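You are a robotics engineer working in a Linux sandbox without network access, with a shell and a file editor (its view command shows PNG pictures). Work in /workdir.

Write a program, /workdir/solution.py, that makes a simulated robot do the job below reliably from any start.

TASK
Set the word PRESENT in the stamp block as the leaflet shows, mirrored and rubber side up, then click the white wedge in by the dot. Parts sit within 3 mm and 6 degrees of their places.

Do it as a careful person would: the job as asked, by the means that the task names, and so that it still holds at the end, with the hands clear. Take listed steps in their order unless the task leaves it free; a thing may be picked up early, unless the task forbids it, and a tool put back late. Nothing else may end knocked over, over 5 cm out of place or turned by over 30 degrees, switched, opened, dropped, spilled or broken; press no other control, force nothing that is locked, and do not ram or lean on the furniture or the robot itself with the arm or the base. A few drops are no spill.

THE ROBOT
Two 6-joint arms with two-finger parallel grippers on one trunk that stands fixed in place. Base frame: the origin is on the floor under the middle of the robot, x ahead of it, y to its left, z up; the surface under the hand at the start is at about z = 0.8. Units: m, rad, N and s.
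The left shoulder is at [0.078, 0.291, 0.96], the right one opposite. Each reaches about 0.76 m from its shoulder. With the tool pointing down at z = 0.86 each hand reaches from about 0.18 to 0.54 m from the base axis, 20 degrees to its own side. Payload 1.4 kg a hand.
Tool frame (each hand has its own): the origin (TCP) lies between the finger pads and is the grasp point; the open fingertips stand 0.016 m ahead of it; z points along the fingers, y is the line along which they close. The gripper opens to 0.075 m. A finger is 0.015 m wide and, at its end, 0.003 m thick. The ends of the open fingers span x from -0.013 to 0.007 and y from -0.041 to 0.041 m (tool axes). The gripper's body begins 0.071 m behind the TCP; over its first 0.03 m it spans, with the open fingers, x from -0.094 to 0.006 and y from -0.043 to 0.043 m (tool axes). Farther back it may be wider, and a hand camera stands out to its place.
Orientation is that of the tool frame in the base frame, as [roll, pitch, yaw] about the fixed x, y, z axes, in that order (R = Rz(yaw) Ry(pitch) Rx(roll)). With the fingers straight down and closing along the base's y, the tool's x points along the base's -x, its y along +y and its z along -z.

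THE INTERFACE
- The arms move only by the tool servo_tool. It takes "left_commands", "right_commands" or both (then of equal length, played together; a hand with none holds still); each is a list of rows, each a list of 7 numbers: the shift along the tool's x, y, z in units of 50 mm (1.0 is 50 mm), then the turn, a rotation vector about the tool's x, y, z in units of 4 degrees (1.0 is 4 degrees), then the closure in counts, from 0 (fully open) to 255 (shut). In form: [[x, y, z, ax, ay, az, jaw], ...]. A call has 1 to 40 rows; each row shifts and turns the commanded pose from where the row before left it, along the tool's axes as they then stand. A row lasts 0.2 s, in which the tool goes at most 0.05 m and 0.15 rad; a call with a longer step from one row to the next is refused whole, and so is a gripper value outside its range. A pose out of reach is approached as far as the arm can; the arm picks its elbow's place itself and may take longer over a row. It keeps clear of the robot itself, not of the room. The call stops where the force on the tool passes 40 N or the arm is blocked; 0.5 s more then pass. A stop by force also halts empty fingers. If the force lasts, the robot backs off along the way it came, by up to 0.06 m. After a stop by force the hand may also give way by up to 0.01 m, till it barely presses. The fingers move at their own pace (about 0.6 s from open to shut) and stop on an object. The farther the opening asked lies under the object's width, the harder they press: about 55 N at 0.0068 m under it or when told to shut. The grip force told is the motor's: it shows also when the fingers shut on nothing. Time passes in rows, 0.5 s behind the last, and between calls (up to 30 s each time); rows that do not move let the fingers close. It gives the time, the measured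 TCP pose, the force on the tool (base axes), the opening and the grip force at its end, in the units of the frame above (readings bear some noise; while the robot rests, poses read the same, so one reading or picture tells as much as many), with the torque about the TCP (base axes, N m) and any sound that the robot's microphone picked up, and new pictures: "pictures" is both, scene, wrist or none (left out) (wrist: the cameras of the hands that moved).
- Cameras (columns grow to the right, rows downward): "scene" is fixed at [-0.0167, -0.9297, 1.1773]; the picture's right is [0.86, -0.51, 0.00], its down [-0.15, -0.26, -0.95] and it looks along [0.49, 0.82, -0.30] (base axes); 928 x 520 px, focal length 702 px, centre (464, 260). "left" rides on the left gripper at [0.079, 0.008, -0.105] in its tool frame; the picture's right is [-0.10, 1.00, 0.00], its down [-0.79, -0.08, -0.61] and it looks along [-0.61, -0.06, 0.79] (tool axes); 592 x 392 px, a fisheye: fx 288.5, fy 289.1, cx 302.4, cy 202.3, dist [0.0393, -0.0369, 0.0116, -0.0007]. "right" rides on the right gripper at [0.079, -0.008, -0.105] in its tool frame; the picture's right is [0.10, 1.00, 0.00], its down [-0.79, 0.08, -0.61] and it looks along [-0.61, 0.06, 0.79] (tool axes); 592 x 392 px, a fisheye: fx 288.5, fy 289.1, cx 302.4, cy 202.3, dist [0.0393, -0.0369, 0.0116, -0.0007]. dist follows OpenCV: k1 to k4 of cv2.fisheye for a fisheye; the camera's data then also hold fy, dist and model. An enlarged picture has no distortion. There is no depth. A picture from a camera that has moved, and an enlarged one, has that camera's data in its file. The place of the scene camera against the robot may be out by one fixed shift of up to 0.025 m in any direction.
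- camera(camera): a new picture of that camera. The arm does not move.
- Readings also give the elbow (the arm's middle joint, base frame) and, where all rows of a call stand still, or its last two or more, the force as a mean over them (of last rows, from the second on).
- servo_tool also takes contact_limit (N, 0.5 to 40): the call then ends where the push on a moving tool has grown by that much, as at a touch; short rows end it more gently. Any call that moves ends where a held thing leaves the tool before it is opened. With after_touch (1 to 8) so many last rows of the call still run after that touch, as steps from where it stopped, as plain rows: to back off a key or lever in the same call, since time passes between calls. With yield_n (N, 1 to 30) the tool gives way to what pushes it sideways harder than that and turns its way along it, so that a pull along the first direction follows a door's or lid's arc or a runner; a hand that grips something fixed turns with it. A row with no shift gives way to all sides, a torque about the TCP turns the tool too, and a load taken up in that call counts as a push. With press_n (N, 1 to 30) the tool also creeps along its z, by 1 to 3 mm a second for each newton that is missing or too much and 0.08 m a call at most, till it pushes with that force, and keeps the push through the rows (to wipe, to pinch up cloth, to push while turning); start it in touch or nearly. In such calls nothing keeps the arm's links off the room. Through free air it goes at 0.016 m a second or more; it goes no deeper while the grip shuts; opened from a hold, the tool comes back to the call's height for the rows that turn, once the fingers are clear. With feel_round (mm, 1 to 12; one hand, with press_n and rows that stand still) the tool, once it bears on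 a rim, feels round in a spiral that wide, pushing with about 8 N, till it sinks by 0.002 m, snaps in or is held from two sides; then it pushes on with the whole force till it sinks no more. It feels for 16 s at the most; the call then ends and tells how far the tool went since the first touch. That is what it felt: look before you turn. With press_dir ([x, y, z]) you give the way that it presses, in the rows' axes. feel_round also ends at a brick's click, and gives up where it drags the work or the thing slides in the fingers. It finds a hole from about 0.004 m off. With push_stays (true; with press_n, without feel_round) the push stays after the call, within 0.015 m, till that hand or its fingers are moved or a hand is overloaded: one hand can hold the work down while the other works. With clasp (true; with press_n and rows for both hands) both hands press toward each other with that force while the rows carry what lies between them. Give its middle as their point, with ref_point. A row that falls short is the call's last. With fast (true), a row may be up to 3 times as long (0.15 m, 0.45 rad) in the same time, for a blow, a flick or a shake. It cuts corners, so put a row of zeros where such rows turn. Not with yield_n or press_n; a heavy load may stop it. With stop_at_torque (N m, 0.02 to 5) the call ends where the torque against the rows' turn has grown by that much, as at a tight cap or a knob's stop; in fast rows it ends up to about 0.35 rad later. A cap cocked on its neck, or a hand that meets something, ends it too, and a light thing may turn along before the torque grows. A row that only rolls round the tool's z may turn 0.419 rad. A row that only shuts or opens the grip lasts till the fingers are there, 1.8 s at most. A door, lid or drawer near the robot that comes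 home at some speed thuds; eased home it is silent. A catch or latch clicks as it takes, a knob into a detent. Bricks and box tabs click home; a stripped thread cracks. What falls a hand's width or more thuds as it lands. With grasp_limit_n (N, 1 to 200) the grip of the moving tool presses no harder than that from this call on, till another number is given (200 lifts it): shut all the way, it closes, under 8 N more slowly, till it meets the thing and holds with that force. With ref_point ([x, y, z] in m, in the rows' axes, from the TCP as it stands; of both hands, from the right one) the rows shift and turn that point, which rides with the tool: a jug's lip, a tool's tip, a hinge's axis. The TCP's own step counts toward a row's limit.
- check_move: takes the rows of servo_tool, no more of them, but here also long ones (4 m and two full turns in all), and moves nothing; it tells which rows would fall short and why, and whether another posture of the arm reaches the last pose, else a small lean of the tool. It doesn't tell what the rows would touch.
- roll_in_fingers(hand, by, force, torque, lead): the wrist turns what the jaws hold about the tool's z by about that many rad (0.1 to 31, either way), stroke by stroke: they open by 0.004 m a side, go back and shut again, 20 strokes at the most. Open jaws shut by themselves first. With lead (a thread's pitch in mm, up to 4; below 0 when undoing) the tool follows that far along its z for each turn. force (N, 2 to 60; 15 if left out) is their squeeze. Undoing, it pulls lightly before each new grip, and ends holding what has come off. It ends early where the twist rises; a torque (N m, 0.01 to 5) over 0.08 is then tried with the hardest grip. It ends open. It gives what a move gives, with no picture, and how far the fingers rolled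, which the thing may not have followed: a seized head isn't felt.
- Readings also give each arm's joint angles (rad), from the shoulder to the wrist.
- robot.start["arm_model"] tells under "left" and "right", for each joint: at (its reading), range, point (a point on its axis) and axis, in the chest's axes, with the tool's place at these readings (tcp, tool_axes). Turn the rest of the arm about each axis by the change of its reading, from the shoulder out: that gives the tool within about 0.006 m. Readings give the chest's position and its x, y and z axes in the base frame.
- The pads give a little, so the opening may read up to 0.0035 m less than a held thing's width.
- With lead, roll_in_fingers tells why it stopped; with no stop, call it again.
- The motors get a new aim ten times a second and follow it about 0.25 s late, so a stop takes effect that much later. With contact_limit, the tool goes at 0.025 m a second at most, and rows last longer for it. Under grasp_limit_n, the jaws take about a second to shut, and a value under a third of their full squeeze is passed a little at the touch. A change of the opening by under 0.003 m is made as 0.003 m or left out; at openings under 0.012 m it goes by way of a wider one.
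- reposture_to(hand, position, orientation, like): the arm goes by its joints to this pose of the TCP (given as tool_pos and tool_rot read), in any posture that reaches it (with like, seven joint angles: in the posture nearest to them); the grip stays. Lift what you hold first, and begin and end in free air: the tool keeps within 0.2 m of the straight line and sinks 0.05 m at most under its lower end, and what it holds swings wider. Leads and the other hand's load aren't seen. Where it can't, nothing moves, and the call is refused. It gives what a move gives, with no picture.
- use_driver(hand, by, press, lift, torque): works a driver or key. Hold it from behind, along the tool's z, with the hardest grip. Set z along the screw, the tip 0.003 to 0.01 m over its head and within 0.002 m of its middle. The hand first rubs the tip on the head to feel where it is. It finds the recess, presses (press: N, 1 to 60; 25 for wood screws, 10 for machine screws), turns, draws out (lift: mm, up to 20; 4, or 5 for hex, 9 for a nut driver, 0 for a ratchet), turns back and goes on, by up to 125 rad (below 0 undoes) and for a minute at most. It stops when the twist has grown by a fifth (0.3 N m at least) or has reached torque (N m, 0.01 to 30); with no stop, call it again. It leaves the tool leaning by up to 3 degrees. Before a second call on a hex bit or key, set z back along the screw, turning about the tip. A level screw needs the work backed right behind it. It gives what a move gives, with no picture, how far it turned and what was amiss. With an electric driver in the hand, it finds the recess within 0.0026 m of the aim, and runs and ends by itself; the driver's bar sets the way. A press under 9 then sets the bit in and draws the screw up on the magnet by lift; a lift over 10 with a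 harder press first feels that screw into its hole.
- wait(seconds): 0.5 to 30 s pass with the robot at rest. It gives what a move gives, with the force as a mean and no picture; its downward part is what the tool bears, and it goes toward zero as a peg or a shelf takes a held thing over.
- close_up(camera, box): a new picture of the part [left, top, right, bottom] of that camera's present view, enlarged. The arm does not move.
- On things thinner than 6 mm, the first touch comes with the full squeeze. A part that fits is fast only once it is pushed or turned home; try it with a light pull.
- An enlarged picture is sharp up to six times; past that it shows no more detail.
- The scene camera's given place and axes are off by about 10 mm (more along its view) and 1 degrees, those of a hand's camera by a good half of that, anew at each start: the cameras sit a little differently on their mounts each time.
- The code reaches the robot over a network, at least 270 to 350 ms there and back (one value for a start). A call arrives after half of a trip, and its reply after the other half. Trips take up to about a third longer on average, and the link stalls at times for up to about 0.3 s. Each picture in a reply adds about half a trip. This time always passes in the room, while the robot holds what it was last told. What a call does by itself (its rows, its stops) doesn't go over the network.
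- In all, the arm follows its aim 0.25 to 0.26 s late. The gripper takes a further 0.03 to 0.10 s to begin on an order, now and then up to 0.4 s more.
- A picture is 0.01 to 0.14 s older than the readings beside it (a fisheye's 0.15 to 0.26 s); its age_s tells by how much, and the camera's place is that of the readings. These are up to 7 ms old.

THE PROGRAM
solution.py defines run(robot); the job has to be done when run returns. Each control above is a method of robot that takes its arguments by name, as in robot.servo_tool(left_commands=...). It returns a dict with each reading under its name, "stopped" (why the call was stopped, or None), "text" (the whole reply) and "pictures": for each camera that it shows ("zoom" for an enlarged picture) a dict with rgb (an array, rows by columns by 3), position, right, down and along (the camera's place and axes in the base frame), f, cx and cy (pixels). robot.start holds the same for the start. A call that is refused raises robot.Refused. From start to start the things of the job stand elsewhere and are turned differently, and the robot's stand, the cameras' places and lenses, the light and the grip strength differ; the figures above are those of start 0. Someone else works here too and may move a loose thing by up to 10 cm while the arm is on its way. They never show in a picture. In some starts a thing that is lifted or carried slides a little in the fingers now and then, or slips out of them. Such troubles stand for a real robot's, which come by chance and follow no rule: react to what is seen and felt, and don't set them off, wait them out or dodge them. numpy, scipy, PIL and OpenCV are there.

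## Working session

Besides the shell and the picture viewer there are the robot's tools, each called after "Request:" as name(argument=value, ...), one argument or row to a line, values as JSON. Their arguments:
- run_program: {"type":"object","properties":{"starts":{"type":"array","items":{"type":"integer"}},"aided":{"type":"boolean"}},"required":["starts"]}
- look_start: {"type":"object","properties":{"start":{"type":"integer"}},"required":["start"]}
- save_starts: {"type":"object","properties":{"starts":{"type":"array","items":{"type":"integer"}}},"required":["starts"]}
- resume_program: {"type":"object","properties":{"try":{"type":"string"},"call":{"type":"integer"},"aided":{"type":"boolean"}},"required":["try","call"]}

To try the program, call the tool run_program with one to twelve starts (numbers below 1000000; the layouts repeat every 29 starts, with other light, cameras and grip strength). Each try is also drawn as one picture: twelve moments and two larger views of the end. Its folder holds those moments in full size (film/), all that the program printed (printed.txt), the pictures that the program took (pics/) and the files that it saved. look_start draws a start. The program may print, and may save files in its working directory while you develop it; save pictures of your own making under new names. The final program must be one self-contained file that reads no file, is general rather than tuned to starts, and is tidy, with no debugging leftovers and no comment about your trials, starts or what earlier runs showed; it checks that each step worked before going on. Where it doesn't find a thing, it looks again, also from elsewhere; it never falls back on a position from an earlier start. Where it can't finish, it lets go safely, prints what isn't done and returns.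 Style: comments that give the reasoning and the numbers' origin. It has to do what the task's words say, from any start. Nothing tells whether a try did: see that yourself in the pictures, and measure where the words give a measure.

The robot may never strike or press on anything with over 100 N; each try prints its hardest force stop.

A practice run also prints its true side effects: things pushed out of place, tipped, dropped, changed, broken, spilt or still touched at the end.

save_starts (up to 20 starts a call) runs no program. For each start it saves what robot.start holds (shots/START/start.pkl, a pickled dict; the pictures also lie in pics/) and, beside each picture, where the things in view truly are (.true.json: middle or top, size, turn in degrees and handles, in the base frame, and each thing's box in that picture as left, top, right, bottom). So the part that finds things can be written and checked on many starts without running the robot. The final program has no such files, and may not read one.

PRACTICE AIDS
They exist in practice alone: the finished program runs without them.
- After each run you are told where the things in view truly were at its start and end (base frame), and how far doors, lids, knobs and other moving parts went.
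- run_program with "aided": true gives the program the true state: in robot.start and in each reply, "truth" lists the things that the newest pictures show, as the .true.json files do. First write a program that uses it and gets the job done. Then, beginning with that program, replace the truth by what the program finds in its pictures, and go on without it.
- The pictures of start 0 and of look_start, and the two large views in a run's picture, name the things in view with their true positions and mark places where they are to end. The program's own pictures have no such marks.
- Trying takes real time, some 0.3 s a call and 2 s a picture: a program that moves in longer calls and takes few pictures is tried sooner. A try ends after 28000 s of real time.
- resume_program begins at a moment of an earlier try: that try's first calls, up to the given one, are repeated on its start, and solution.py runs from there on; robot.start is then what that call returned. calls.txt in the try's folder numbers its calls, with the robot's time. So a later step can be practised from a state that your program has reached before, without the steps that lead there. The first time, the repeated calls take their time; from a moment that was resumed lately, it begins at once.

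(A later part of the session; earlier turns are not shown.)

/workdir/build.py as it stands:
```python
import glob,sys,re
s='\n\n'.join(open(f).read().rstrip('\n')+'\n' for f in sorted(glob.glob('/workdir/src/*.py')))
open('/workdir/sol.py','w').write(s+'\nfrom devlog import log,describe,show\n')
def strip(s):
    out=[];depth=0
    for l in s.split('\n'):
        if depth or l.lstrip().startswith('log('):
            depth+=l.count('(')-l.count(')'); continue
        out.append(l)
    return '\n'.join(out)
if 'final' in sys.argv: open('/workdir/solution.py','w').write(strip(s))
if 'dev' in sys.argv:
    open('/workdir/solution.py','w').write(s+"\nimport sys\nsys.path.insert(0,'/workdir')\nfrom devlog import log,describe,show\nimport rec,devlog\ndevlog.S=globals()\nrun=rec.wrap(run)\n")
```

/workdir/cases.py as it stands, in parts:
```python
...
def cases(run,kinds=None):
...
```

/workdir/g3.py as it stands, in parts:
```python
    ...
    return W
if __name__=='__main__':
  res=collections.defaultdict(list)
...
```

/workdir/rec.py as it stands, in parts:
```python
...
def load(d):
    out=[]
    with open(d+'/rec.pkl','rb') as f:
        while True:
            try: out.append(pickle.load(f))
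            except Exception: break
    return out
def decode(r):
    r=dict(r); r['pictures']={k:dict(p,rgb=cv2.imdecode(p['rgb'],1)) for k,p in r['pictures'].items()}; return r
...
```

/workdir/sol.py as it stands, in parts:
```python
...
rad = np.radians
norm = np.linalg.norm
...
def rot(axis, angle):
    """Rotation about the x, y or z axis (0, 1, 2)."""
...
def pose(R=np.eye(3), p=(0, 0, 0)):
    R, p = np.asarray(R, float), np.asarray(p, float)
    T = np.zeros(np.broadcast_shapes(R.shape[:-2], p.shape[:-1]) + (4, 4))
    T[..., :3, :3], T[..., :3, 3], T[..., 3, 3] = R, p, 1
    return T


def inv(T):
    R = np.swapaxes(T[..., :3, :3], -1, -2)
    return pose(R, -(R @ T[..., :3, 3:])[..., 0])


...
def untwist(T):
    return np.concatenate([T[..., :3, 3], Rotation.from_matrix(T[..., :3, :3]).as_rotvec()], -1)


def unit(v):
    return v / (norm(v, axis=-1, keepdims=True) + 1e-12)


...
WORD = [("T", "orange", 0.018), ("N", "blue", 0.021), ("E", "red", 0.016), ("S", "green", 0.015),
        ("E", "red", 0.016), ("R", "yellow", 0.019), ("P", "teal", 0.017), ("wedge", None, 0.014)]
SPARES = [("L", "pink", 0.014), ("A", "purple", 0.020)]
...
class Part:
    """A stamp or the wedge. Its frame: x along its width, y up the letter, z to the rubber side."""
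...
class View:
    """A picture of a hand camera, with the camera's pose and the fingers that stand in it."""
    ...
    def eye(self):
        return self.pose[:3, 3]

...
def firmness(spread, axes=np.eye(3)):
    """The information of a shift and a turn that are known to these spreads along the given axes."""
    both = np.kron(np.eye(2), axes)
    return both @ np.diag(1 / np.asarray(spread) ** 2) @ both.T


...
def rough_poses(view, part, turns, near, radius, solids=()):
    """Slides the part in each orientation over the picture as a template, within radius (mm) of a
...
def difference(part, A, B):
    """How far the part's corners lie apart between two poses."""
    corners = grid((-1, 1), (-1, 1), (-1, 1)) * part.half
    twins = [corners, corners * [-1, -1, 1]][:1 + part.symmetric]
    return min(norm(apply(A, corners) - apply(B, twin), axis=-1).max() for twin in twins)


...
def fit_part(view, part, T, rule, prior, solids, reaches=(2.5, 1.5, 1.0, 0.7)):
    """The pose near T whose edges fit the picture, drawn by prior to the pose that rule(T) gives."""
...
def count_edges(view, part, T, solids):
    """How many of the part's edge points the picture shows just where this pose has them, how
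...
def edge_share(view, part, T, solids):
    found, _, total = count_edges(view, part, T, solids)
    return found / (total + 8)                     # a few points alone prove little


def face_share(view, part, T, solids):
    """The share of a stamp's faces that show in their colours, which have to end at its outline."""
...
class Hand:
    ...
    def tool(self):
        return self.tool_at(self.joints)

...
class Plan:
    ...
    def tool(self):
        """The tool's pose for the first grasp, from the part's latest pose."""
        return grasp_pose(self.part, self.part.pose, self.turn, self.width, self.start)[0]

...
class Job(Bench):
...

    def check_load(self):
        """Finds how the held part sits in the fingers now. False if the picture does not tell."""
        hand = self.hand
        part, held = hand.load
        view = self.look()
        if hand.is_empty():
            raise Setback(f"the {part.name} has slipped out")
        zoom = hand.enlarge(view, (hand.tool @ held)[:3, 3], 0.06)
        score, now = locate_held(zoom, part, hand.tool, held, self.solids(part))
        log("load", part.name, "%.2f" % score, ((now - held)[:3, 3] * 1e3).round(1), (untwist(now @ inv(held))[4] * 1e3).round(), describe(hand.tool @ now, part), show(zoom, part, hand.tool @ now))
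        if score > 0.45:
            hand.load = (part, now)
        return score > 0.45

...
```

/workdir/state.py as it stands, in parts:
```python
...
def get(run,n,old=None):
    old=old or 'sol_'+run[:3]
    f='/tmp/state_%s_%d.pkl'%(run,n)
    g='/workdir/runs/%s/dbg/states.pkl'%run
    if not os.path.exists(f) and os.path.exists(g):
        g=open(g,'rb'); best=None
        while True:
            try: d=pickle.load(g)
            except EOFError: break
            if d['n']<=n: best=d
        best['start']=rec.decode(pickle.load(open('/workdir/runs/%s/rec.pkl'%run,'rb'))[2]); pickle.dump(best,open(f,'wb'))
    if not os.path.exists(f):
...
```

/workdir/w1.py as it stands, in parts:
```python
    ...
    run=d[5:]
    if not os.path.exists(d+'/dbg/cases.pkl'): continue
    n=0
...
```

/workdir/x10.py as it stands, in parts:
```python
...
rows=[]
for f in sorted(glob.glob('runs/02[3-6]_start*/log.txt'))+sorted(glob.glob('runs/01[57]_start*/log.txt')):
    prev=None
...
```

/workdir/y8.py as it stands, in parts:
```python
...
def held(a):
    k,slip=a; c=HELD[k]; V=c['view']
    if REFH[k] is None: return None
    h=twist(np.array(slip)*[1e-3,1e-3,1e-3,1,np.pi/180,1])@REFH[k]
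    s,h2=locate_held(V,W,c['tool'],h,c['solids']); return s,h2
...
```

```bash
cd /workdir && cat rec.py && cat src/2_things.py | sed -n 1,167p
```

```text
"""dev wrapper: logs every call+reply (pictures by file reference) and redirects prints to log.txt"""
import pickle,sys,os,glob,time,numpy as np,cv2,traceback
NOW=[0,0.]; TRUE={}; LIMIT=[2000]
STD=('stopped','text','t','truth','pictures','taken')
def note(r):
    if 'truth' in r and r.get('pictures'):
        TRUE['all']=r['truth']
        for t in r['truth']:
            if t['name']=='stamp block': TRUE['B']=(np.array(t['centre'])+[0,0,.012],t['yaw'])
    odd={k:v for k,v in r.items() if k not in STD and not k.startswith(('left_','right_','chest','head pan','stops so')) and 'times; it' not in k and 'joints allow' not in k}
    if odd or r.get('stopped'): print('[%d] ODD'%NOW[0],r.get('stopped'),odd)
GLARE={}
exec(open('/workdir/glare.txt').read())
def glare(r,cam=None):
    side,g=GLARE.get(int(os.getcwd().split('start')[-1]),(None,1))
    for k,p in r.get('pictures',{}).items():
        if side and side in (k,cam): p['rgb']=(p['rgb']*float(g)).clip(0,254).astype(np.uint8)
class Rec:
    def __init__(s,robot):
        s._r=robot; s.start=robot.start; s.Refused=robot.Refused; s._f=open('rec.pkl','wb'); s._n=0; s.n=0
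        glare(s.start); s._dump('start',{},s.start)
    def _dump(s,name,kw,r):
        r=dict(r); pics={}
        for k,p in r.get('pictures',{}).items():
            p=dict(p); p['rgb']=cv2.imencode('.png',p['rgb'],[cv2.IMWRITE_PNG_COMPRESSION,1])[1]; pics[k]=p
        r['pictures']=pics
        pickle.dump((name,kw,r),s._f); s._f.flush()
    def note(s,**kw): pickle.dump(('note',kw,{'pictures':{}}),s._f)
    def __getattr__(s,name):
        f=getattr(s._r,name)
        def g(**kw):
            s.n+=1
            try: r=f(**kw)
            except s.Refused as e:
                s._dump(name,kw,{'refused':str(e)}); print('REFUSED',name,e); raise
            glare(r,kw.get('camera')); NOW[0]=s.n; NOW[1]=r.get('t',NOW[1]); s._dump(name,kw,r); note(r)
            if NOW[1]>LIMIT[0]: raise RuntimeError('dev time limit')
            return r
        return g
def load(d):
    out=[]
    with open(d+'/rec.pkl','rb') as f:
        while True:
            try: out.append(pickle.load(f))
            except Exception: break
    return out
def decode(r):
    r=dict(r); r['pictures']={k:dict(p,rgb=cv2.imdecode(p['rgb'],1)) for k,p in r['pictures'].items()}; return r
def wrap(fn):
    def run(robot):
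        out=sys.stdout; sys.stdout=open('log.txt','w',buffering=1); t=time.time(); c=time.process_time()
        try: fn(Rec(robot))
        except Exception: traceback.print_exc(file=sys.stdout); print(traceback.format_exc()[-600:],file=out)
        finally:
            print('real %.0f s, cpu %.0f s, %d MB'%(time.time()-t,time.process_time()-c,__import__('resource').getrusage(0).ru_maxrss/1e3)); sys.stdout.close(); sys.stdout=out
            print(''.join(open('log.txt').readlines()[-2:])[-300:])
    return run

class Replay:
    """plays a recorded try back to the program"""
    class Refused(Exception): pass
    class End(BaseException): pass
    def __init__(s,d,stop=10**9):
        s.L=[x for x in load(d) if x[0]!='note']; s.start=decode(s.L[0][2]); s.n=0; s.stop=stop
    def __getattr__(s,name):
        def g(**kw):
            s.n+=1
            if s.n>=len(s.L) or s.n>s.stop: raise s.End('end')
            n,k,r=s.L[s.n]
            if n!=name: raise s.End('diverged at %d: %s for %s'%(s.n,name,n))
            if 'refused' in r: raise s.Refused(r['refused'])
            NOW[0]=s.n; NOW[1]=r.get('t',NOW[1]); note(r); return decode(r)
        return g
# ---------------------------------------------------------------------------------------------
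# The things, as measured in close-ups
# ---------------------------------------------------------------------------------------------

BLOCK_X, BLOCK_Y = 0.025, 0.0875                  # half sizes
SLOT_X, SLOT_Y, SLOT_Z = 0.0116, 0.0686, -0.009   # half sizes, and the floor
BOARD_MID, BOARD_X, BOARD_Y, BOARD_Z = -0.03, 0.105, 0.23, -0.024
TABLE_Z = -0.033
DOT_Y, DOT_RADIUS = -0.078, 0.0052
CLEAT_X, CLEAT_Y, CLEAT_Z = 0.033, 0.096, -0.016  # the cleats round the block's corners
PART_Y = 0.011                                    # every part is 22 mm across the slot

# Colour as hue (degrees) and saturation in the plane of View.chroma.
COLOURS = {"orange": (62, 1.36), "blue": (250, 0.82), "red": (31, 1.17), "green": (137, 0.74),
           "yellow": (80, 1.42), "teal": (202, 0.69), "pink": (11, 0.69), "purple": (316, 0.51)}
BOARD_COLOUR = np.array([160.0, 142.0, 112.0])    # in a picture of middling brightness and cast
BOARD_CHROMA = np.array([0.095, 0.247])

# The rubber letters seen from above, hence mirrored: loops of x, y in tenths of a millimetre.
GLYPHS = {
    "T": ["-67,85 67,85 67,55 17,55 17,-85 -17,-85 -17,55 -67,55"],
    "N": ["-84,85 -48,85 -48,-25 54,85 84,85 84,-85 48,-85 48,25 -54,-85 -84,-85"],
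    "E": ["-56,85 59,85 59,-85 -59,-85 -59,-55 18,-55 18,-15 -54,-15 -54,15 18,15 18,55 -56,55"],
    "S": ["-9,86 -32,80 -46,71 -46,34 -21,50 -6,55 12,51 17,41 10,29 -26,7 -45,-10 -54,-38 -48,-59 "
          "-34,-75 -18,-83 4,-86 30,-80 52,-66 52,-24 31,-43 8,-54 -10,-51 -17,-38 -10,-25 28,-1 "
          "45,14 54,40 50,58 34,76 16,83"],
    "R": ["72,85 4,85 -13,78 -26,67 -35,51 -36,26 -31,11 -14,-6 -74,-85 -30,-85 6,-34 20,-21 36,-19 "
          "36,-85 72,-85", "36,53 36,16 20,16 6,22 1,34 5,46 18,53"],
    "P": ["62,85 -8,85 -27,82 -43,75 -55,63 -63,45 -62,17 -54,2 -41,-9 -22,-15 24,-18 24,-85 62,-85",
          "22,52 22,16 -7,16 -17,20 -23,33 -18,47 -4,52"],
    "L": ["14,85 47,85 47,-85 -48,-85 -48,-53 14,-53"],
    "A": ["-10,85 10,85 78,-85 46,-85 27,-41 -27,-41 -46,-85 -78,-85", "0,32 13,-6 -13,-6"],
}

# The leaflet's order, from the slot's far end to the dot: letter, colour, width.
WORD = [("T", "orange", 0.018), ("N", "blue", 0.021), ("E", "red", 0.016), ("S", "green", 0.015),
        ("E", "red", 0.016), ("R", "yellow", 0.019), ("P", "teal", 0.017), ("wedge", None, 0.014)]
SPARES = [("L", "pink", 0.014), ("A", "purple", 0.020)]


def ground(points):
    """Height of the table, the board, the cleats or the block under the points."""
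    x, y = np.abs(points[..., 0]), np.abs(points[..., 1])
    z = np.where((np.abs(points[..., 0] - BOARD_MID) < BOARD_X) & (y < BOARD_Y), BOARD_Z, TABLE_Z)
    z = np.where((x < CLEAT_X) & (y < CLEAT_Y) & (y > SLOT_Y) & (x > 0.008), CLEAT_Z, z)
    z = np.where((x < BLOCK_X) & (y < BLOCK_Y), 0.0, z)
    # The slot counts as a little larger, or a part seen slightly off in it would be put on its rim.
    return np.where((x < SLOT_X + 0.0012) & (y < SLOT_Y + 0.002), SLOT_Z, z)


class Fixture:
    """The edges of the block and its board, against which every picture is placed."""

    def __init__(self):
        turn = np.arange(16) * np.pi / 8
        dot = np.c_[DOT_RADIUS * np.cos(turn), DOT_Y + DOT_RADIUS * np.sin(turn), np.full(16, 0.0008)]
        groups = {"rim": outline(rectangle(BLOCK_X, BLOCK_Y, 0), 0.003),
                  "foot": outline(rectangle(BLOCK_X, BLOCK_Y, BOARD_Z + 0.001), 0.004),
                  "slot": outline(rectangle(SLOT_X, SLOT_Y, 0), 0.003),
                  "floor": outline(rectangle(SLOT_X, SLOT_Y, SLOT_Z), 0.005),
                  "dot": outline(dot, 0.01),
                  "board": outline(rectangle(BOARD_X, BOARD_Y, BOARD_Z, BOARD_MID), 0.008),
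                  "board foot": outline(rectangle(BOARD_X, BOARD_Y, TABLE_Z + 0.0018, BOARD_MID), 0.012)}
        self.edges = np.vstack(list(groups.values()))
        self.names = np.concatenate([[name] * len(edges) for name, edges in groups.items()])
        self.short = np.abs(self.edges[:, 3]) > 0.5             # those across the slot
        self.solids = [solid(grid((BOARD_MID - BOARD_X, BOARD_MID + BOARD_X), (-BOARD_Y, BOARD_Y),
                                  (TABLE_Z, BOARD_Z)))]
        for s in (1, -1):
            self.solids += [solid(grid((s * SLOT_X, s * BLOCK_X), (-BLOCK_Y, BLOCK_Y), (BOARD_Z, 0))),
                            solid(grid((-BLOCK_X, BLOCK_X), (s * SLOT_Y, s * BLOCK_Y), (BOARD_Z, 0)))]
            self.solids += [solid(grid((s * 0.008, s * CLEAT_X), (t * SLOT_Y, t * CLEAT_Y), (BOARD_Z, CLEAT_Z)))
                            for t in (1, -1)]


FIXTURE = Fixture()
BODY, OUTSIDE, PLATE, RUBBER = range(4)           # what a spot of a picture may show
CORNER, PLATE_FOOT, LETTER_FOOT, LETTER_TOP = range(4)             # kinds of edges
BODY_TOP, PLATE_TOP = 0.0088, 0.0105              # of a stamp, from its middle


class Part:
    """A stamp or the wedge. Its frame: x along its width, y up the letter, z to the rubber side."""

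    def __init__(self, name, colour, width):
        self.name, self.colour = name, colour
        self.pose = None                          # where it was last seen; None once it is lifted
        self.lost = True                          # it is neither there nor in a hand
        self.detail = 0                           # pixels to the millimetre in the picture that gave the pose
        self.seated = False
        self.tried = []                           # hands and tool orientations that failed to take it
        self.sought = []                          # from where it has been looked for
        self.symmetric = name in ("N", "wedge")   # alike after a half turn about z
        a, b = width / 2, PART_Y
        if colour:    # a body with a chamfered foot, then a pale plate, then the rubber letter
            c, top, taper, inset = 0.012, BODY_TOP, 0.0012, 0.0012
        else:         # the wedge tapers on all sides toward its foot
            c, top, taper, inset = 0.01025, 0.01025, 0.0045, 0.003
        self.half = np.array([a, b, c])
        rings = [rectangle(a - inset, b - inset, -c), rectangle(a, b, taper - c), rectangle(a, b, top)]
        plate = [rectangle(a - 0.001, b - 0.001, z) for z in (BODY_TOP, PLATE_TOP)] * bool(colour)
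        self.pieces = [solid(np.vstack(piece)) for piece in (rings, plate) if piece]
        self.solid = solid(np.vstack(rings + plate))
        loops = [np.array([pair.split(",") for pair in loop.split()], np.float32) * 1e-4
                 for loop in GLYPHS.get(name, [])]

        # Points on its edges, each with its kind and the normals of the two faces that meet there.
        edges = [outline(ring, 0.002) for ring in rings]
        edges += [segment(p, q, 0.002) for low, high in zip(rings, rings[1:]) for p, q in zip(low, high)]
        edges, body = np.vstack(edges), self.pieces[0]
        self.skin = np.vstack([edges[:, :3], rectangle(a * 0.6, b * 0.7, c)])
        groups = [(edges, CORNER, body[np.argsort(-(edges[:, :3] @ body[:, :3].T + body[:, 3]))[:, :2], :3])]
        raised = [(ring, PLATE_FOOT) for ring in plate[:1]]
        for k, loop in enumerate(loops):          # anticlockwise, but a hole clockwise
            loop = loop if (cv2.contourArea(loop * 1e3, True) > 0) == (k == 0) else loop[::-1]
            for z, kind in ((PLATE_TOP, LETTER_FOOT), (c, LETTER_TOP)):
                raised.append((np.c_[loop, np.full(len(loop), z)], kind))
        for ring, kind in raised:
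            edges = outline(ring, 0.002)
            groups.append((edges, kind, np.stack(np.broadcast_arrays(np.cross(edges[:, 3:], UP), UP), 1)))
        self.edges = np.vstack([edges for edges, _, _ in groups])
        self.kinds = np.concatenate([[kind] * len(edges) for edges, kind, _ in groups])
        self.faces = np.vstack([faces for _, _, faces in groups])

        # Spots on its faces: place, normal and what they show.
        spread = np.linspace(-0.75, 0.75, 4)
        heights = (top + taper - c) / 2 + spread * (top - taper + c) / 2
        spots = [(grid(spread * (a - inset), spread * (b - inset), [-c]), -UP, BODY)]
        for s in (1, -1):
            spots += [(grid([s * a], spread * b, heights), (s, 0, 0), BODY),
                      (grid(spread * a, [s * b], heights), (0, s, 0), BODY)]
            if colour:
                spots += [(grid([s * (a - 0.001)], spread * b, [0.0098]), (s, 0, 0), PLATE),
                          (grid(spread * a, [s * (b - 0.001)], [0.0098]), (0, s, 0), PLATE)]
        if not colour:
            spots.append((grid(spread * a, spread * b, [top]), UP, BODY))
        if loops:
            points = grid(np.linspace(0.0018 - a, a - 0.0018, 9), np.linspace(0.0018 - b, b - 0.0018, 12), [0])
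            inside = np.array([[cv2.pointPolygonTest(loop * 1e3, (x * 1e3, y * 1e3), True) for loop in loops]
                               for x, y, _ in points])             # in mm
            inside = (inside * ([1] + [-1] * (len(loops) - 1))).min(1)
            spots += [(points[inside > 0.3] + c * UP, UP, RUBBER), (points[inside < -0.5] + 0.011 * UP, UP, PLATE)]
        self.spots = np.vstack([points for points, _, _ in spots])
        self.normals = np.vstack([np.tile(normal, (len(points), 1)) for points, normal, _ in spots])
        self.shows = np.concatenate([[shows] * len(points) for points, _, shows in spots])

    @property
    def on_block(self):
        return self.pose is not None and not self.lost and ground(self.pose[:3, 3]) > CLEAT_Z

    def settled(self, T):
        """The pose raised or lowered until the part rests on what is under it."""
        points = apply(T, self.skin * 0.999)
        T = T.copy()
        T[..., 2, 3] += (ground(points) - points[..., 2]).max(-1)
        return T


def finger_solids(opening):
    """The gripper as far as it shows in its own camera (tool frame)."""
    # Sections of a finger: z, front x, back x, thickness.
    sections = [(0.016, 0.006, -0.006, 0.003), (-0.012, 0.007, -0.027, 0.008), (-0.062, 0.008, -0.07, 0.027)]
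    solids = [solid(grid((-0.094, 0.008), (-0.06, 0.06), (-0.1, -0.058)))]
    for s, pair in product((1, -1), zip(sections, sections[1:])):
        solids.append(solid([[x, s * y, z] for z, front, back, thick in pair for x in (front, back)
                             for y in (opening / 2, opening / 2 + thick)]))
    return solids
```

```bash
cd /workdir && python3 build.py && cat > h1.py <<'EOF'
# candidates of locate_held for every recorded load check
import pickle,sys,glob,rec,numpy as np,os
from sol import *
PARTS={c:Part(n,c,w) for n,c,w in WORD+SPARES}
def load_cases(run,kinds=('check_load',)):
    d='/workdir/runs/'+run; L=[x for x in rec.load(d) if x[0]!='note']; f=open(d+'/dbg/cases.pkl','rb'); B=None; last=0
    while True:
        try: c=pickle.load(f)
        except EOFError: return
        for k in range(last,c['n']+1):
            for t in L[k][2].get('truth',[]):
                if t['name']=='stamp block': B=(np.array(t['centre'])+[0,0,.012],t['yaw'])
        last=c['n']
        if c['kind'] not in kinds: continue
        r=rec.decode(L[c['n']][2]); V=View(list(r['pictures'].values())[0],c['pose'],c['fingers']); V.board_colour=c['board']
        R=rot(2,rad(-90-B[1]))
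        tt=[dict(t,c=R@(np.array(t['centre'])-B[0]),yaw=t['yaw']-90-B[1]) for t in r.get('truth',[]) if t['name'].startswith(c['colour']+' letter' if c['colour'] else 'locking')]
        c['truth']=min(tt,key=lambda t:norm(t['c']-c['T'][:3,3]),default=None)
        c['view']=V; c['part']=PARTS[c['colour']]; c['run']=run; yield c
def cands(view,part,tool,held,solids):
    def refine(start, spread, reaches):
        T = fit_part(view, part, start, lambda _: start, firmness(spread, tool[:3, :3]), solids, reaches)
        return (edge_share(view, part, T, solids), inv(tool) @ T, count_edges(view,part,T,solids), face_share(view,part,T,solids) if part.colour else 0)
    before = tool @ held
    stayed = refine(before, (0.0005, 0.0005, 0.0005, 0.01, 0.015, 0.01), (1.2, 0.7, 0.7))
    play = 0.02 if np.abs(held[1, :3]).max() > 0.97 else 0.15
    turns = (tool @ pose(rot(1, rad(np.arange(-60, 61, 6)))) @ held)[:, :3, :3]
    scores, poses = rough_poses(view, part, turns, before[:3, 3], 10, solids)
    starts = [before, *poses[np.argsort(-scores)[:4]]]
    if stayed[0] < 0.7:
        aside = unit(np.cross(tool[:3, 1], view.eye - before[:3, 3]))
        starts += [pose(R, before[:3, 3] + shift * aside) for R in turns[6:15:2] for shift in (-0.004, 0, 0.004)]
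    slid = [refine(T, (0.003, 0.001, 0.003, play, 0.1, play), (2, 1.5, 1, 0.7, 0.7)) for T in starts]
    # shifted only
    sh=rough_poses(view, part, before[None,:3,:3], before[:3, 3], 10, solids)[1][0]
    shifted=[refine(T,(0.003,0.001,0.003,0.01,0.015,0.01),(2,1.5,1,.7,.7)) for T in (before,sh)]
    return stayed,slid,shifted
if __name__=='__main__':
    os.makedirs('held',exist_ok=True)
    runs=[os.path.basename(d) for d in sorted(glob.glob('runs/02[3-6]_start*'))+sorted(glob.glob('runs/01[57]_start*'))][int(sys.argv[1])::2]
    for run in runs:
        if os.path.exists('held/'+run): continue
        out=[]
        try:
            for c in load_cases(run):
                out.append(dict({k:c[k] for k in('run','n','name','colour','T','tool','held','truth','side')},eye=c['view'].eye,res=cands(c['view'],c['part'],c['tool'],c['held'],c['solids'])))
        except FileNotFoundError: continue
        pickle.dump(out,open('held/'+run,'wb')); print(run,len(out),flush=True)
EOF
export OMP_NUM_THREADS=1 OPENBLAS_NUM_THREADS=1; (timeout 560 python3 h1.py 0 > h1_0.txt 2>&1 &) ; timeout 560 python3 h1.py 1 > h1_1.txt 2>&1; tail -3 h1_0.txt h1_1.txt; ls held | wc -l
```

```text
63tail: option used in invalid context -- 3
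```

```bash
cd /workdir && export OMP_NUM_THREADS=1 OPENBLAS_NUM_THREADS=1; sleep 3; (timeout 560 python3 h1.py 0 > h1_0.txt 2>&1 &) ; timeout 560 python3 h1.py 1 > h1_1.txt 2>&1; sleep 20; tail -n 3 h1_0.txt; tail -n 3 h1_1.txt; ls held | wc -l; pgrep -f h1.py
```

```text
017_start117 37
017_start119 44
017_start121 36
017_start118 44
017_start120 36
017_start122 44
70
```

```bash
cd /workdir && cat > h2.py <<'EOF'
import pickle,glob,numpy as np
from sol import *
PARTS={c:Part(n,c,w) for n,c,w in WORD+SPARES}
C=[c for f in sorted(glob.glob('held/*')) for c in pickle.load(open(f,'rb')) if c['truth']]
def tilt(T): return np.degrees(np.arccos(T[2,2].clip(-1,1)))
def err(c,h):
    T=c['tool']@h; return abs(tilt(T)-c['truth']['tilt']), (T[:3,3]-c['truth']['c'])*1e3
def ang(a,b): return np.degrees(norm(untwist(a@inv(b))[3:]))
if __name__=='__main__':
    print(len(C))
    # cases where the prior is wrong in tilt, and whether it came from an earlier jump in this grip
    prev=None
    for c in C:
        part=PARTS[c['colour']]; st,slid,sh=c['res']
        e0,d0=err(c,c['held'])
        gains=[s[0]-st[0]-0.08-10*difference(part,s[1],c['held']) for s in slid]; k=np.argmax(gains); c['jump']=gains[k]>0; b=slid[k]
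        same=prev is not None and prev['run']==c['run'] and prev['name']==c['name'] and np.allclose(inv(prev['tool'])@prev['tool'],np.eye(4)) and (norm((prev['now']-c['held'])[:3,3])<1e-6 or np.allclose(prev['held'],c['held']))
        c['now']=b[1] if c['jump'] else st[1]
        c['tainted']=same and (prev['tainted'] or prev['jump'] and ang(prev['now'],prev['held'])>3); c['first']=not same
        prev=c
        if e0>4.5 and not c['tainted']:
            good=[s for s in slid if err(c,s[1])[0]<3.5]; g=max(good,key=lambda s:s[0],default=None)
            print(c['run'],c['n'],c['name'],'first' if c['first'] else '','prior err %.0f'%e0,d0.round(1),'tt',c['truth']['tilt'],'stay %.2f'%st[0],'shift %.2f'%max(s[0] for s in sh),g and 'good %.2f rot %.0f d %.1f'%(g[0],ang(g[1],c['held']),1e3*difference(part,g[1],c['held'])),'JUMP %.0f'%err(c,b[1])[0] if c['jump'] else '')
EOF
python3 h2.py | cut -c1-170
```

```text
3032
015_start54 86 N first prior err 14 [-0.1 -1.2 -0.3] tt 90 stay 0.49 shift 0.57 good 0.64 rot 14 d 5.6 JUMP 0
017_start104 260 R first prior err 8 [ 0.7 -0.7  2.9] tt 0 stay 0.56 shift 0.55 good 0.80 rot 10 d 4.6 JUMP 2
017_start104 325 wedge first prior err 9 [ 1.2  0.8 -1. ] tt 135 stay 0.17 shift 0.47 good 0.67 rot 8 d 3.2 JUMP 1
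017_start114 68 N first prior err 6 [0.1 0.6 2. ] tt 1 stay 0.50 shift 0.53 good 0.77 rot 8 d 4.3 JUMP 1
017_start116 94 N first prior err 8 [-2.5  8.4  1.1] tt 28 stay 0.09 shift 0.52 good 0.70 rot 8 d 10.4 JUMP 1
023_start245 255 P first prior err 5 [ 0.7 -0.8  1.1] tt 0 stay 0.58 shift 0.53 good 0.85 rot 5 d 2.8 JUMP 1
024_start151 358 E first prior err 6 [ 0.6 -2.1  1.5] tt 1 stay 0.71 shift 0.68 good 0.87 rot 10 d 4.2 JUMP 4
025_start145 228 S first prior err 10 [ 0.3 -1.  -1.1] tt 89 stay 0.60 shift 0.60 good 0.81 rot 10 d 4.3 JUMP 0
026_start319 127 N first prior err 16 [ 0.8 -2.3 -0.1] tt 4 stay 0.34 shift 0.46 good 0.87 rot 15 d 6.5 JUMP 1
```

```bash
cd /workdir && cat > h3.py <<'EOF'
from h2 import *
prev=None
for c in C:
    part=PARTS[c['colour']]; st,slid,sh=c['res']
    e0,d0=err(c,c['held'])
    gains=[s[0]-st[0]-0.08-10*difference(part,s[1],c['held']) for s in slid]; k=np.argmax(gains); c['jump']=gains[k]>0; b=c['b']=slid[k]
    same=prev is not None and prev['run']==c['run'] and prev['name']==c['name'] and (norm((prev['now']-c['held'])[:3,3])<1e-6 or np.allclose(prev['held'],c['held']))
    c['now']=b[1] if c['jump'] else st[1]
    c['tainted']=same and (prev['tainted'] or prev['jump'] and ang(prev['now'],prev['held'])>3); c['first']=not same
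    prev=c
def line(c):
    part=PARTS[c['colour']]; st,slid,sh=c['res']; b=c['b']; s=max(sh,key=lambda s:s[0])
    return '%s %d %s %s tt%d prior %.0f/%.1f stay %.2f | shift %.2f d%.1f e%.1f | slid %.2f r%.0f d%.1f e%.0f/%.1f'%(c['run'].replace('_start',':'),c['n'],c['name'][0],'F' if c['first'] else '-',c['truth']['tilt'],err(c,c['held'])[0],norm(err(c,c['held'])[1]),st[0],s[0],1e3*difference(part,s[1],c['held']),norm(err(c,s[1])[1]),b[0],ang(b[1],c['held']),1e3*difference(part,b[1],c['held']),err(c,b[1])[0],norm(err(c,b[1])[1]))
if __name__=='__main__':
    J=[c for c in C if c['jump'] and not c['tainted']]
    print(len(J),'jumps', sum(c['first'] for c in J),'first')
    for c in J:
        if not c['first']: print(line(c))
EOF
python3 h3.py | cut -c1-150
```

```text
200 jumps 117 first
015:12 351 w - tt2 prior 1/1.7 stay 0.46 | shift 0.65 d2.6 e1.3 | slid 0.66 r2 d0.8 e1/2.0
015:33 275 w - tt1 prior 1/1.7 stay 0.44 | shift 0.45 d0.2 e1.5 | slid 0.72 r6 d2.7 e4/2.4
015:34 162 S - tt0 prior 0/0.7 stay 0.59 | shift 0.59 d0.0 e0.6 | slid 0.73 r5 d2.2 e5/1.7
015:34 191 E - tt1 prior 1/1.1 stay 0.63 | shift 0.62 d0.7 e1.7 | slid 0.73 r5 d2.5 e4/2.4
015:34 250 P - tt0 prior 0/1.1 stay 0.58 | shift 0.57 d0.3 e1.0 | slid 0.70 r4 d1.6 e4/1.7
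015:37 194 E - tt2 prior 2/1.4 stay 0.72 | shift 0.74 d1.0 e1.5 | slid 0.88 r1 d0.7 e1/1.2
015:40 184 S - tt1 prior 1/1.2 stay 0.59 | shift 0.60 d0.2 e1.3 | slid 0.73 r4 d1.8 e3/1.9
015:40 241 E - tt1 prior 1/0.7 stay 0.74 | shift 0.75 d0.5 e0.4 | slid 0.88 r3 d1.9 e2/1.0
015:40 324 P - tt1 prior 1/1.5 stay 0.62 | shift 0.64 d0.7 e1.1 | slid 0.73 r4 d1.8 e3/1.5
015:43 208 E - tt0 prior 0/1.0 stay 0.70 | shift 0.68 d0.3 e1.0 | slid 0.79 r2 d1.0 e2/0.9
015:43 362 w - tt0 prior 0/1.8 stay 0.54 | shift 0.63 d3.2 e2.2 | slid 0.71 r2 d3.6 e2/2.2
015:46 136 S - tt3 prior 3/1.5 stay 0.78 | shift 0.78 d0.1 e1.6 | slid 0.88 r3 d1.4 e0/1.3
015:54 223 S - tt0 prior 0/0.9 stay 0.61 | shift 0.60 d0.3 e0.9 | slid 0.78 r6 d2.4 e6/1.9
015:7 249 S - tt0 prior 0/1.0 stay 0.55 | shift 0.56 d0.4 e0.8 | slid 0.72 r15 d6.3 e15/3.4
015:7 412 w - tt0 prior 1/1.5 stay 0.57 | shift 0.69 d1.9 e3.0 | slid 0.70 r2 d2.1 e2/2.8
017:104 53 T - tt1 prior 1/1.5 stay 0.70 | shift 0.68 d0.4 e1.1 | slid 0.80 r3 d2.0 e2/2.5
017:104 186 S - tt1 prior 1/1.2 stay 0.71 | shift 0.72 d0.5 e1.5 | slid 0.87 r2 d0.6 e1/1.1
017:114 165 S - tt1 prior 0/1.3 stay 0.58 | shift 0.58 d0.3 e1.1 | slid 0.74 r6 d2.6 e5/1.2
017:114 220 E - tt1 prior 1/2.9 stay 0.57 | shift 0.62 d1.7 e1.2 | slid 0.70 r7 d3.5 e6/2.1
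017:114 395 w - tt1 prior 0/2.9 stay 0.65 | shift 0.68 d0.4 e2.6 | slid 0.74 r1 d1.2 e1/2.0
017:115 49 T - tt1 prior 1/0.9 stay 0.62 | shift 0.74 d2.2 e2.7 | slid 0.76 r2 d1.9 e1/2.1
017:115 324 w - tt1 prior 0/1.1 stay 0.55 | shift 0.55 d0.5 e1.2 | slid 0.69 r11 d5.4 e10/2.6
017:121 105 E - tt0 prior 0/2.1 stay 0.63 | shift 0.63 d0.3 e2.4 | slid 0.75 r10 d4.0 e10/3.3
017:122 321 P - tt1 prior 1/1.1 stay 0.61 | shift 0.58 d0.6 e0.7 | slid 0.73 r7 d3.7 e7/1.6
023:113 150 N - tt0 prior 0/0.9 stay 0.56 | shift 0.58 d1.1 e1.1 | slid 0.69 r5 d3.5 e6/2.0
023:113 447 P - tt1 prior 0/1.1 stay 0.72 | shift 0.73 d0.5 e1.6 | slid 0.86 r0 d1.1 e0/0.2
023:125 369 w - tt0 prior 0/1.4 stay 0.38 | shift 0.59 d0.5 e1.9 | slid 0.59 r0 d0.5 e0/1.9
023:126 256 E - tt2 prior 2/1.5 stay 0.51 | shift 0.51 d0.3 e1.7 | slid 0.63 r6 d3.1 e4/0.9
023:126 435 w - tt1 prior 0/1.5 stay 0.45 | shift 0.65 d4.4 e4.6 | slid 0.71 r2 d1.2 e1/1.2
023:127 211 S - tt0 prior 0/1.0 stay 0.61 | shift 0.60 d0.4 e1.3 | slid 0.74 r5 d2.5 e6/1.6
023:131 51 T - tt1 prior 1/1.0 stay 0.65 | shift 0.79 d2.1 e1.7 | slid 0.78 r2 d1.9 e1/1.3
023:131 129 N - tt1 prior 1/1.6 stay 0.66 | shift 0.67 d0.8 e1.4 | slid 0.76 r1 d1.5 e0/2.6
023:266 135 S - tt1 prior 1/0.8 stay 0.62 | shift 0.61 d0.3 e0.7 | slid 0.72 r5 d2.0 e4/1.7
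023:266 251 P - tt1 prior 1/0.9 stay 0.57 | shift 0.57 d0.7 e0.7 | slid 0.70 r11 d4.8 e10/2.6
024:123 166 E - tt0 prior 0/1.2 stay 0.62 | shift 0.62 d0.1 e1.2 | slid 0.73 r3 d1.3 e3/0.7
024:128 354 w - tt1 prior 1/0.7 stay 0.58 | shift 0.56 d0.7 e0.4 | slid 0.67 r2 d0.6 e1/0.7
024:130 298 w - tt1 prior 1/1.3 stay 0.53 | shift 0.55 d0.9 e1.3 | slid 0.67 r9 d2.4 e8/1.6
024:132 158 S - tt1 prior 1/1.4 stay 0.74 | shift 0.85 d1.7 e0.8 | slid 0.84 r2 d2.2 e1/0.8
024:134 368 w - tt1 prior 0/1.7 stay 0.50 | shift 0.71 d2.6 e1.7 | slid 0.71 r6 d4.6 e5/2.2
024:135 458 w - tt1 prior 0/4.2 stay 0.52 | shift 0.69 d2.2 e2.7 | slid 0.69 r1 d2.2 e1/2.6
024:136 389 w - tt2 prior 2/4.5 stay 0.36 | shift 0.57 d2.4 e2.4 | slid 0.67 r12 d6.4 e10/2.5
024:137 233 S - tt0 prior 1/0.9 stay 0.70 | shift 0.70 d0.3 e1.0 | slid 0.81 r1 d0.5 e1/1.0
024:151 663 E - tt0 prior 0/1.2 stay 0.72 | shift 0.75 d1.3 e2.3 | slid 0.82 r2 d1.9 e2/2.3
025:138 74 N - tt1 prior 0/2.2 stay 0.59 | shift 0.62 d2.3 e0.1 | slid 0.77 r5 d3.1 e0/0.5
025:138 310 P - tt1 prior 1/0.6 stay 0.61 | shift 0.61 d1.0 e1.4 | slid 0.72 r6 d3.2 e5/2.2
025:138 333 w - tt5 prior 0/0.7 stay 0.51 | shift 0.49 d1.0 e1.4 | slid 0.67 r10 d5.7 e1/3.7
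025:138 367 w - tt1 prior 0/1.0 stay 0.51 | shift 0.58 d0.7 e1.5 | slid 0.64 r11 d3.7 e10/0.7
025:138 408 w - tt0 prior 0/1.7 stay 0.62 | shift 0.71 d1.4 e1.0 | slid 0.75 r2 d2.2 e2/1.0
025:138 411 w - tt2 prior 2/0.9 stay 0.49 | shift 0.54 d0.8 e0.8 | slid 0.72 r2 d0.6 e1/1.0
025:140 653 w - tt1 prior 1/1.4 stay 0.76 | shift 0.84 d1.1 e1.1 | slid 0.86 r1 d1.3 e0/1.0
025:141 188 S - tt0 prior 0/0.9 stay 0.73 | shift 0.76 d0.5 e0.8 | slid 0.86 r3 d1.5 e3/1.3
025:141 348 w - tt1 prior 1/2.4 stay 0.50 | shift 0.73 d2.5 e0.2 | slid 0.73 r1 d2.6 e0/0.3
025:142 337 w - tt89 prior 1/1.2 stay 0.47 | shift 0.65 d2.7 e1.6 | slid 0.65 r1 d2.7 e1/1.5
025:142 386 w - tt0 prior 0/1.4 stay 0.56 | shift 0.56 d0.2 e1.5 | slid 0.70 r6 d3.1 e6/3.5
025:143 158 S - tt1 prior 0/0.6 stay 0.62 | shift 0.62 d0.1 e0.6 | slid 0.75 r5 d2.3 e5/1.6
025:144 350 w - tt1 prior 1/1.1 stay 0.59 | shift 0.72 d1.5 e2.4 | slid 0.68 r1 d0.5 e1/1.2
025:145 380 R - tt1 prior 1/1.3 stay 0.75 | shift 0.77 d0.4 e1.6 | slid 0.86 r3 d1.2 e2/1.1
025:145 453 w - tt1 prior 0/1.3 stay 0.42 | shift 0.42 d0.2 e1.4 | slid 0.67 r2 d1.0 e1/1.4
025:147 444 P - tt0 prior 0/0.7 stay 0.66 | shift 0.67 d0.2 e0.9 | slid 0.78 r3 d1.7 e3/1.5
025:147 469 w - tt91 prior 2/22.2 stay 0.16 | shift 0.20 d2.3 e20.7 | slid 0.49 r12 d6.9 e2/18.3
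025:151 437 E - tt1 prior 1/1.3 stay 0.73 | shift 0.73 d0.2 e1.4 | slid 0.87 r3 d1.8 e2/1.0
025:152 150 E - tt0 prior 0/1.3 stay 0.56 | shift 0.56 d0.5 e1.1 | slid 0.72 r3 d2.0 e3/0.7
025:152 213 S - tt0 prior 0/1.1 stay 0.59 | shift 0.61 d0.6 e1.0 | slid 0.69 r4 d2.2 e5/0.5
025:152 322 S - tt1 prior 0/1.2 stay 0.64 | shift 0.64 d0.1 e1.2 | slid 0.74 r3 d1.5 e3/1.6
025:152 481 w - tt1 prior 1/0.9 stay 0.57 | shift 0.68 d1.5 e1.7 | slid 0.72 r1 d1.8 e0/1.7
025:168 210 S - tt0 prior 0/0.6 stay 0.74 | shift 0.74 d0.3 e0.8 | slid 0.89 r2 d0.9 e2/0.9
025:168 263 E - tt0 prior 1/1.2 stay 0.79 | shift 0.79 d0.6 e1.4 | slid 0.88 r3 d1.2 e3/1.7
025:168 370 P - tt0 prior 0/1.7 stay 0.59 | shift 0.59 d0.3 e1.6 | slid 0.72 r8 d3.6 e8/2.9
026:319 629 w - tt0 prior 0/0.5 stay 0.57 | shift 0.57 d1.2 e0.9 | slid 0.73 r12 d4.8 e11/2.2
026:320 218 E - tt0 prior 0/0.6 stay 0.69 | shift 0.71 d0.9 e0.6 | slid 0.83 r3 d1.3 e3/0.3
026:325 117 N - tt1 prior 1/1.2 stay 0.61 | shift 0.58 d1.3 e1.6 | slid 0.76 r8 d4.7 e8/1.6
026:325 179 S - tt3 prior 3/1.4 stay 0.72 | shift 0.72 d0.6 e1.6 | slid 0.89 r3 d1.4 e0/1.1
026:326 191 S - tt0 prior 0/1.2 stay 0.62 | shift 0.62 d0.3 e1.0 | slid 0.73 r4 d1.8 e4/1.4
026:327 342 w - tt90 prior 0/1.5 stay 0.57 | shift 0.57 d0.4 e1.8 | slid 0.70 r3 d1.0 e0/1.6
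026:327 362 w - tt1 prior 1/1.4 stay 0.46 | shift 0.42 d0.7 e2.0 | slid 0.69 r2 d0.9 e0/1.8
026:330 129 N - tt4 prior 4/0.9 stay 0.65 | shift 0.64 d0.5 e1.3 | slid 0.79 r4 d1.9 e0/1.4
026:330 213 S - tt0 prior 0/0.7 stay 0.61 | shift 0.61 d0.1 e0.7 | slid 0.75 r6 d2.4 e6/1.8
026:336 140 S - tt2 prior 2/1.6 stay 0.78 | shift 0.85 d0.9 e1.9 | slid 0.88 r2 d1.2 e0/1.9
026:336 147 S - tt0 prior 0/1.9 stay 0.73 | shift 0.73 d0.2 e1.8 | slid 0.87 r6 d3.0 e6/2.3
026:336 201 E - tt0 prior 0/1.7 stay 0.68 | shift 0.70 d0.6 e1.4 | slid 0.80 r7 d2.9 e7/2.6
026:336 338 w - tt2 prior 2/1.9 stay 0.54 | shift 0.71 d2.4 e1.4 | slid 0.73 r2 d0.7 e0/1.6
026:342 243 S - tt1 prior 1/1.6 stay 0.72 | shift 0.73 d0.4 e1.7 | slid 0.87 r3 d1.4 e2/2.0
026:345 222 S - tt0 prior 0/1.7 stay 0.46 | shift 0.47 d0.1 e1.6 | slid 0.59 r6 d4.0 e6/2.4
```

```bash
cd /workdir && cat > h4.py <<'EOF'
from h1 import *
import h3
FIRST={(c['run'],c['n']):c['first'] for c in h3.C}
def ang(a,b): return norm(untwist(a@inv(b))[3:])
RULES={'cur':(0,0,0,0),'a':(1,0,1,1),'b':(.6,0,.6,1),'c':(1,0,0,1),'d':(1,0,1,0),'e':(1.5,0,1.5,1)}   # later, first stamp, first wedge, shifted
def choose(rule,part,held,res,first):
    st,slid,sh=res; k=rule[0] if not first else rule[1] if part.colour else rule[2]
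    cand=slid+sh*rule[3]
    gains=[s[0]-st[0]-0.08-10*difference(part,s[1],held)-k*ang(s[1],held) for s in cand]
    return cand[np.argmax(gains)] if max(gains)>0 else st
os.makedirs('chain',exist_ok=True)
for run in sorted(os.listdir('held'))[int(sys.argv[1])::2]:
    if os.path.exists('chain/'+run): continue
    out=[]; H={}
    for c in load_cases(run):
        first=FIRST.get((run,c['n']),False) or not H or last!=c['name']; last=c['name']
        if first: H={r:c['held'] for r in RULES}
        cache={}; row=dict(run=run,n=c['n'],name=c['name'],first=first,truth=c['truth'],tool=c['tool'],T={})
        for r,rule in RULES.items():
            key=H[r].tobytes()
            if key not in cache: cache[key]=cands(c['view'],c['part'],c['tool'],H[r],c['solids'])
            s=choose(rule,c['part'],H[r],cache[key],first)
            if s[0]>.45: H[r]=s[1]
            row['T'][r]=(s[0],c['tool']@H[r])
        out.append(row)
    pickle.dump(out,open('chain/'+run,'wb')); print(run,flush=True)
EOF
export OMP_NUM_THREADS=1 OPENBLAS_NUM_THREADS=1; (python3 h4.py 0 > h1_0.txt 2>&1 &) ; python3 h4.py 1 > h1_1.txt 2>&1; while pgrep -f h4.py >/dev/null; do sleep 3; done; tail -n 2 h1_0.txt; tail -n 2 h1_1.txt; ls chain | wc -l
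```

```text
Still running in the background as job /tmp/bash_jobs.1000/b902d37e5c4e (pid 19585).
```

```bash
cd /workdir && cat /tmp/bash_jobs.1000/b902d37e5c4e/stdout; cat > h5.py <<'EOF'
import pickle,glob,numpy as np
R=[r for f in sorted(glob.glob('chain/*')) for r in pickle.load(open(f,'rb')) if r['truth']]
def tilt(T): return np.degrees(np.arccos(T[2,2].clip(-1,1)))
for grp,sel in (('stamp',lambda r:r['name']!='wedge'),('wedge',lambda r:r['name']=='wedge')):
    S=[r for r in R if sel(r)]
    print(grp,len(S))
    for k in S[0]['T']:
        e=np.array([abs(tilt(r['T'][k][1])-r['truth']['tilt']) for r in S]); d=np.array([np.linalg.norm(r['T'][k][1][:3,3]-r['truth']['c'])*1e3 for r in S]); s=np.array([r['T'][k][0] for r in S])
        print('  ',k,'tilt>4: %d >7: %d rms %.2f | pos>3: %d >5: %d rms %.2f | score<=.45: %d'%((e>4).sum(),(e>7).sum(),np.sqrt(np.mean(e.clip(0,15)**2)),(d>3).sum(),(d>5).sum(),np.sqrt(np.mean(d.clip(0,8)**2)),(s<=.45).sum()))
EOF
python3 h5.py
```

```text
026_start338
026_start342
026_start340
026_start345
70
stamp 2563
   cur tilt>4: 49 >7: 13 rms 1.38 | pos>3: 44 >5: 5 rms 1.44 | score<=.45: 4
   a tilt>4: 22 >7: 8 rms 1.18 | pos>3: 40 >5: 5 rms 1.43 | score<=.45: 4
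   b tilt>4: 24 >7: 8 rms 1.19 | pos>3: 41 >5: 5 rms 1.43 | score<=.45: 4
   c tilt>4: 22 >7: 8 rms 1.18 | pos>3: 40 >5: 5 rms 1.43 | score<=.45: 4
   d tilt>4: 22 >7: 8 rms 1.18 | pos>3: 40 >5: 5 rms 1.42 | score<=.45: 4
   e tilt>4: 22 >7: 8 rms 1.18 | pos>3: 40 >5: 5 rms 1.43 | score<=.45: 4
wedge 469
   cur tilt>4: 90 >7: 42 rms 4.11 | pos>3: 57 >5: 24 rms 2.37 | score<=.45: 2
   a tilt>4: 21 >7: 0 rms 1.49 | pos>3: 45 >5: 10 rms 2.02 | score<=.45: 9
   b tilt>4: 27 >7: 4 rms 1.78 | pos>3: 45 >5: 10 rms 2.03 | score<=.45: 7
   c tilt>4: 77 >7: 35 rms 3.83 | pos>3: 52 >5: 25 rms 2.33 | score<=.45: 4
   d tilt>4: 22 >7: 0 rms 1.54 | pos>3: 46 >5: 11 rms 2.12 | score<=.45: 10
   e tilt>4: 9 >7: 0 rms 1.13 | pos>3: 43 >5: 10 rms 2.00 | score<=.45: 10
```

```bash
cd /workdir && cat >> h5.py <<'EOF'
print()
for r in R:
    if min(r['T'][k][0] for k in ('cur','e','d'))<=.45 or abs(tilt(r['T']['e'][1])-r['truth']['tilt'])>5:
        print(r['run'],r['n'],r['name'],'F' if r['first'] else '-','tt',r['truth']['tilt'],(r['truth']['c']*1e3).round(),*['| %s %.2f e%.0f/%.1f'%(k,r['T'][k][0],abs(tilt(r['T'][k][1])-r['truth']['tilt']),np.linalg.norm(r['T'][k][1][:3,3]-r['truth']['c'])*1e3) for k in ('cur','d','e')])
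EOF
python3 h5.py | sed -n '15,$p' | cut -c1-150
```

```text
015_start12 324 wedge - tt 12 [-107. -197.    8.] | cur 0.69 e10/1.6 | d 0.70 e5/3.0 | e 0.70 e5/3.0
015_start37 330 wedge F tt 90 [-110. -199.   15.] | cur 0.57 e6/6.9 | d 0.35 e1/4.9 | e 0.54 e0/2.0
015_start43 321 wedge - tt 1 [  0. -61.   4.] | cur 0.43 e1/6.9 | d 0.43 e1/6.9 | e 0.43 e1/6.9
017_start118 418 wedge F tt 90 [-109. -201.   16.] | cur 0.72 e5/3.6 | d 0.72 e5/3.6 | e 0.72 e5/3.6
017_start118 421 wedge - tt 6 [  0. -66.  37.] | cur 0.70 e5/2.5 | d 0.70 e5/2.5 | e 0.70 e5/2.5
023_start113 99 N F tt 0 [  43. -188.   14.] | cur 0.78 e12/3.5 | d 0.78 e12/3.5 | e 0.78 e12/3.5
023_start113 102 N - tt 12 [-3. 24. 33.] | cur 0.79 e11/6.9 | d 0.79 e11/6.9 | e 0.79 e11/6.9
023_start113 106 N - tt 12 [ 1. 27. 20.] | cur 0.70 e12/3.8 | d 0.70 e12/3.8 | e 0.70 e12/3.8
023_start113 109 N - tt 12 [ 0. 29.  7.] | cur 0.42 e12/4.1 | d 0.42 e12/4.1 | e 0.42 e12/4.1
023_start113 112 N - tt 11 [ 1. 29. 26.] | cur 0.80 e10/3.7 | d 0.80 e10/3.7 | e 0.80 e10/3.7
023_start113 115 N - tt 11 [-109.  105.   11.] | cur 0.76 e11/4.6 | d 0.76 e11/4.6 | e 0.76 e11/4.6
023_start124 362 wedge F tt 90 [-111. -198.   15.] | cur 0.67 e6/1.8 | d 0.67 e6/1.8 | e 0.41 e0/1.9
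023_start126 165 S F tt 91 [-121. -259.    3.] | cur 0.69 e7/1.2 | d 0.69 e7/1.2 | e 0.69 e7/1.2
023_start126 168 S - tt 88 [-108.   99.   11.] | cur 0.62 e7/2.0 | d 0.62 e7/2.0 | e 0.62 e7/2.0
024_start139 352 R F tt 0 [-111.   60.   16.] | cur 0.80 e5/2.9 | d 0.80 e5/2.9 | e 0.80 e5/2.9
024_start139 471 wedge - tt 13 [  0. -61.  11.] | cur 0.70 e13/4.1 | d 0.40 e4/2.0 | e 0.40 e4/2.0
025_start140 412 P - tt 1 [ -1. -50.   3.] | cur 0.42 e1/2.8 | d 0.42 e1/2.8 | e 0.42 e1/2.8
025_start140 522 wedge F tt 22 [ -2. -62.  33.] | cur 0.54 e43/5.3 | d 0.42 e0/2.0 | e 0.42 e0/2.0
025_start140 525 wedge - tt 22 [ -3. -62.  59.] | cur 0.54 e43/5.1 | d 0.33 e0/3.7 | e 0.33 e0/3.7
025_start140 528 wedge - tt 42 [-106.  120.    5.] | cur 0.68 e42/4.9 | d 0.37 e1/3.6 | e 0.37 e1/3.6
025_start143 312 wedge F tt 90 [-111. -202.   15.] | cur 0.53 e11/1.5 | d 0.40 e0/0.5 | e 0.40 e0/0.5
025_start147 79 N F tt 90 [ -43. -259.    6.] | cur 0.00 e0/1.9 | d 0.00 e0/1.9 | e 0.00 e0/1.9
025_start147 466 wedge F tt 106 [  81. -136.   11.] | cur 0.41 e3/2.1 | d 0.41 e3/2.1 | e 0.41 e3/2.1
025_start147 469 wedge - tt 91 [ -96. -193.  -11.] | cur 0.49 e2/18.3 | d 0.16 e2/22.2 | e 0.16 e2/22.2
026_start319 146 N F tt 90 [ -11. -252.    9.] | cur 0.00 e0/2.7 | d 0.00 e0/2.7 | e 0.00 e0/2.7
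026_start325 373 wedge F tt 90 [  17. -152.    9.] | cur 0.57 e7/1.7 | d 0.43 e0/0.7 | e 0.43 e0/0.7
026_start342 392 P F tt 1 [-108.   61.   16.] | cur 0.74 e6/1.8 | d 0.74 e6/1.8 | e 0.74 e6/1.8
026_start342 396 P - tt 7 [  0. -49.  37.] | cur 0.73 e7/1.2 | d 0.73 e7/1.2 | e 0.73 e7/1.2
026_start342 400 P - tt 7 [  0. -50.  17.] | cur 0.73 e7/1.8 | d 0.73 e7/1.8 | e 0.73 e7/1.8
026_start342 403 P - tt 7 [  0. -51.   4.] | cur 0.73 e7/1.2 | d 0.73 e7/1.2 | e 0.73 e7/1.2
026_start342 444 wedge F tt 90 [-109.  -79.   12.] | cur 0.71 e7/0.8 | d 0.71 e7/0.8 | e 0.71 e7/0.8
026_start342 447 wedge - tt 7 [ -3. -69.  32.] | cur 0.72 e7/2.0 | d 0.72 e7/2.0 | e 0.72 e7/2.0
026_start342 452 wedge - tt 6 [  0. -62.  13.] | cur 0.70 e6/2.0 | d 0.70 e6/2.0 | e 0.70 e6/2.0
026_start342 455 wedge - tt 6 [ -1. -61.   5.] | cur 0.73 e6/1.7 | d 0.73 e6/1.7 | e 0.73 e6/1.7
```

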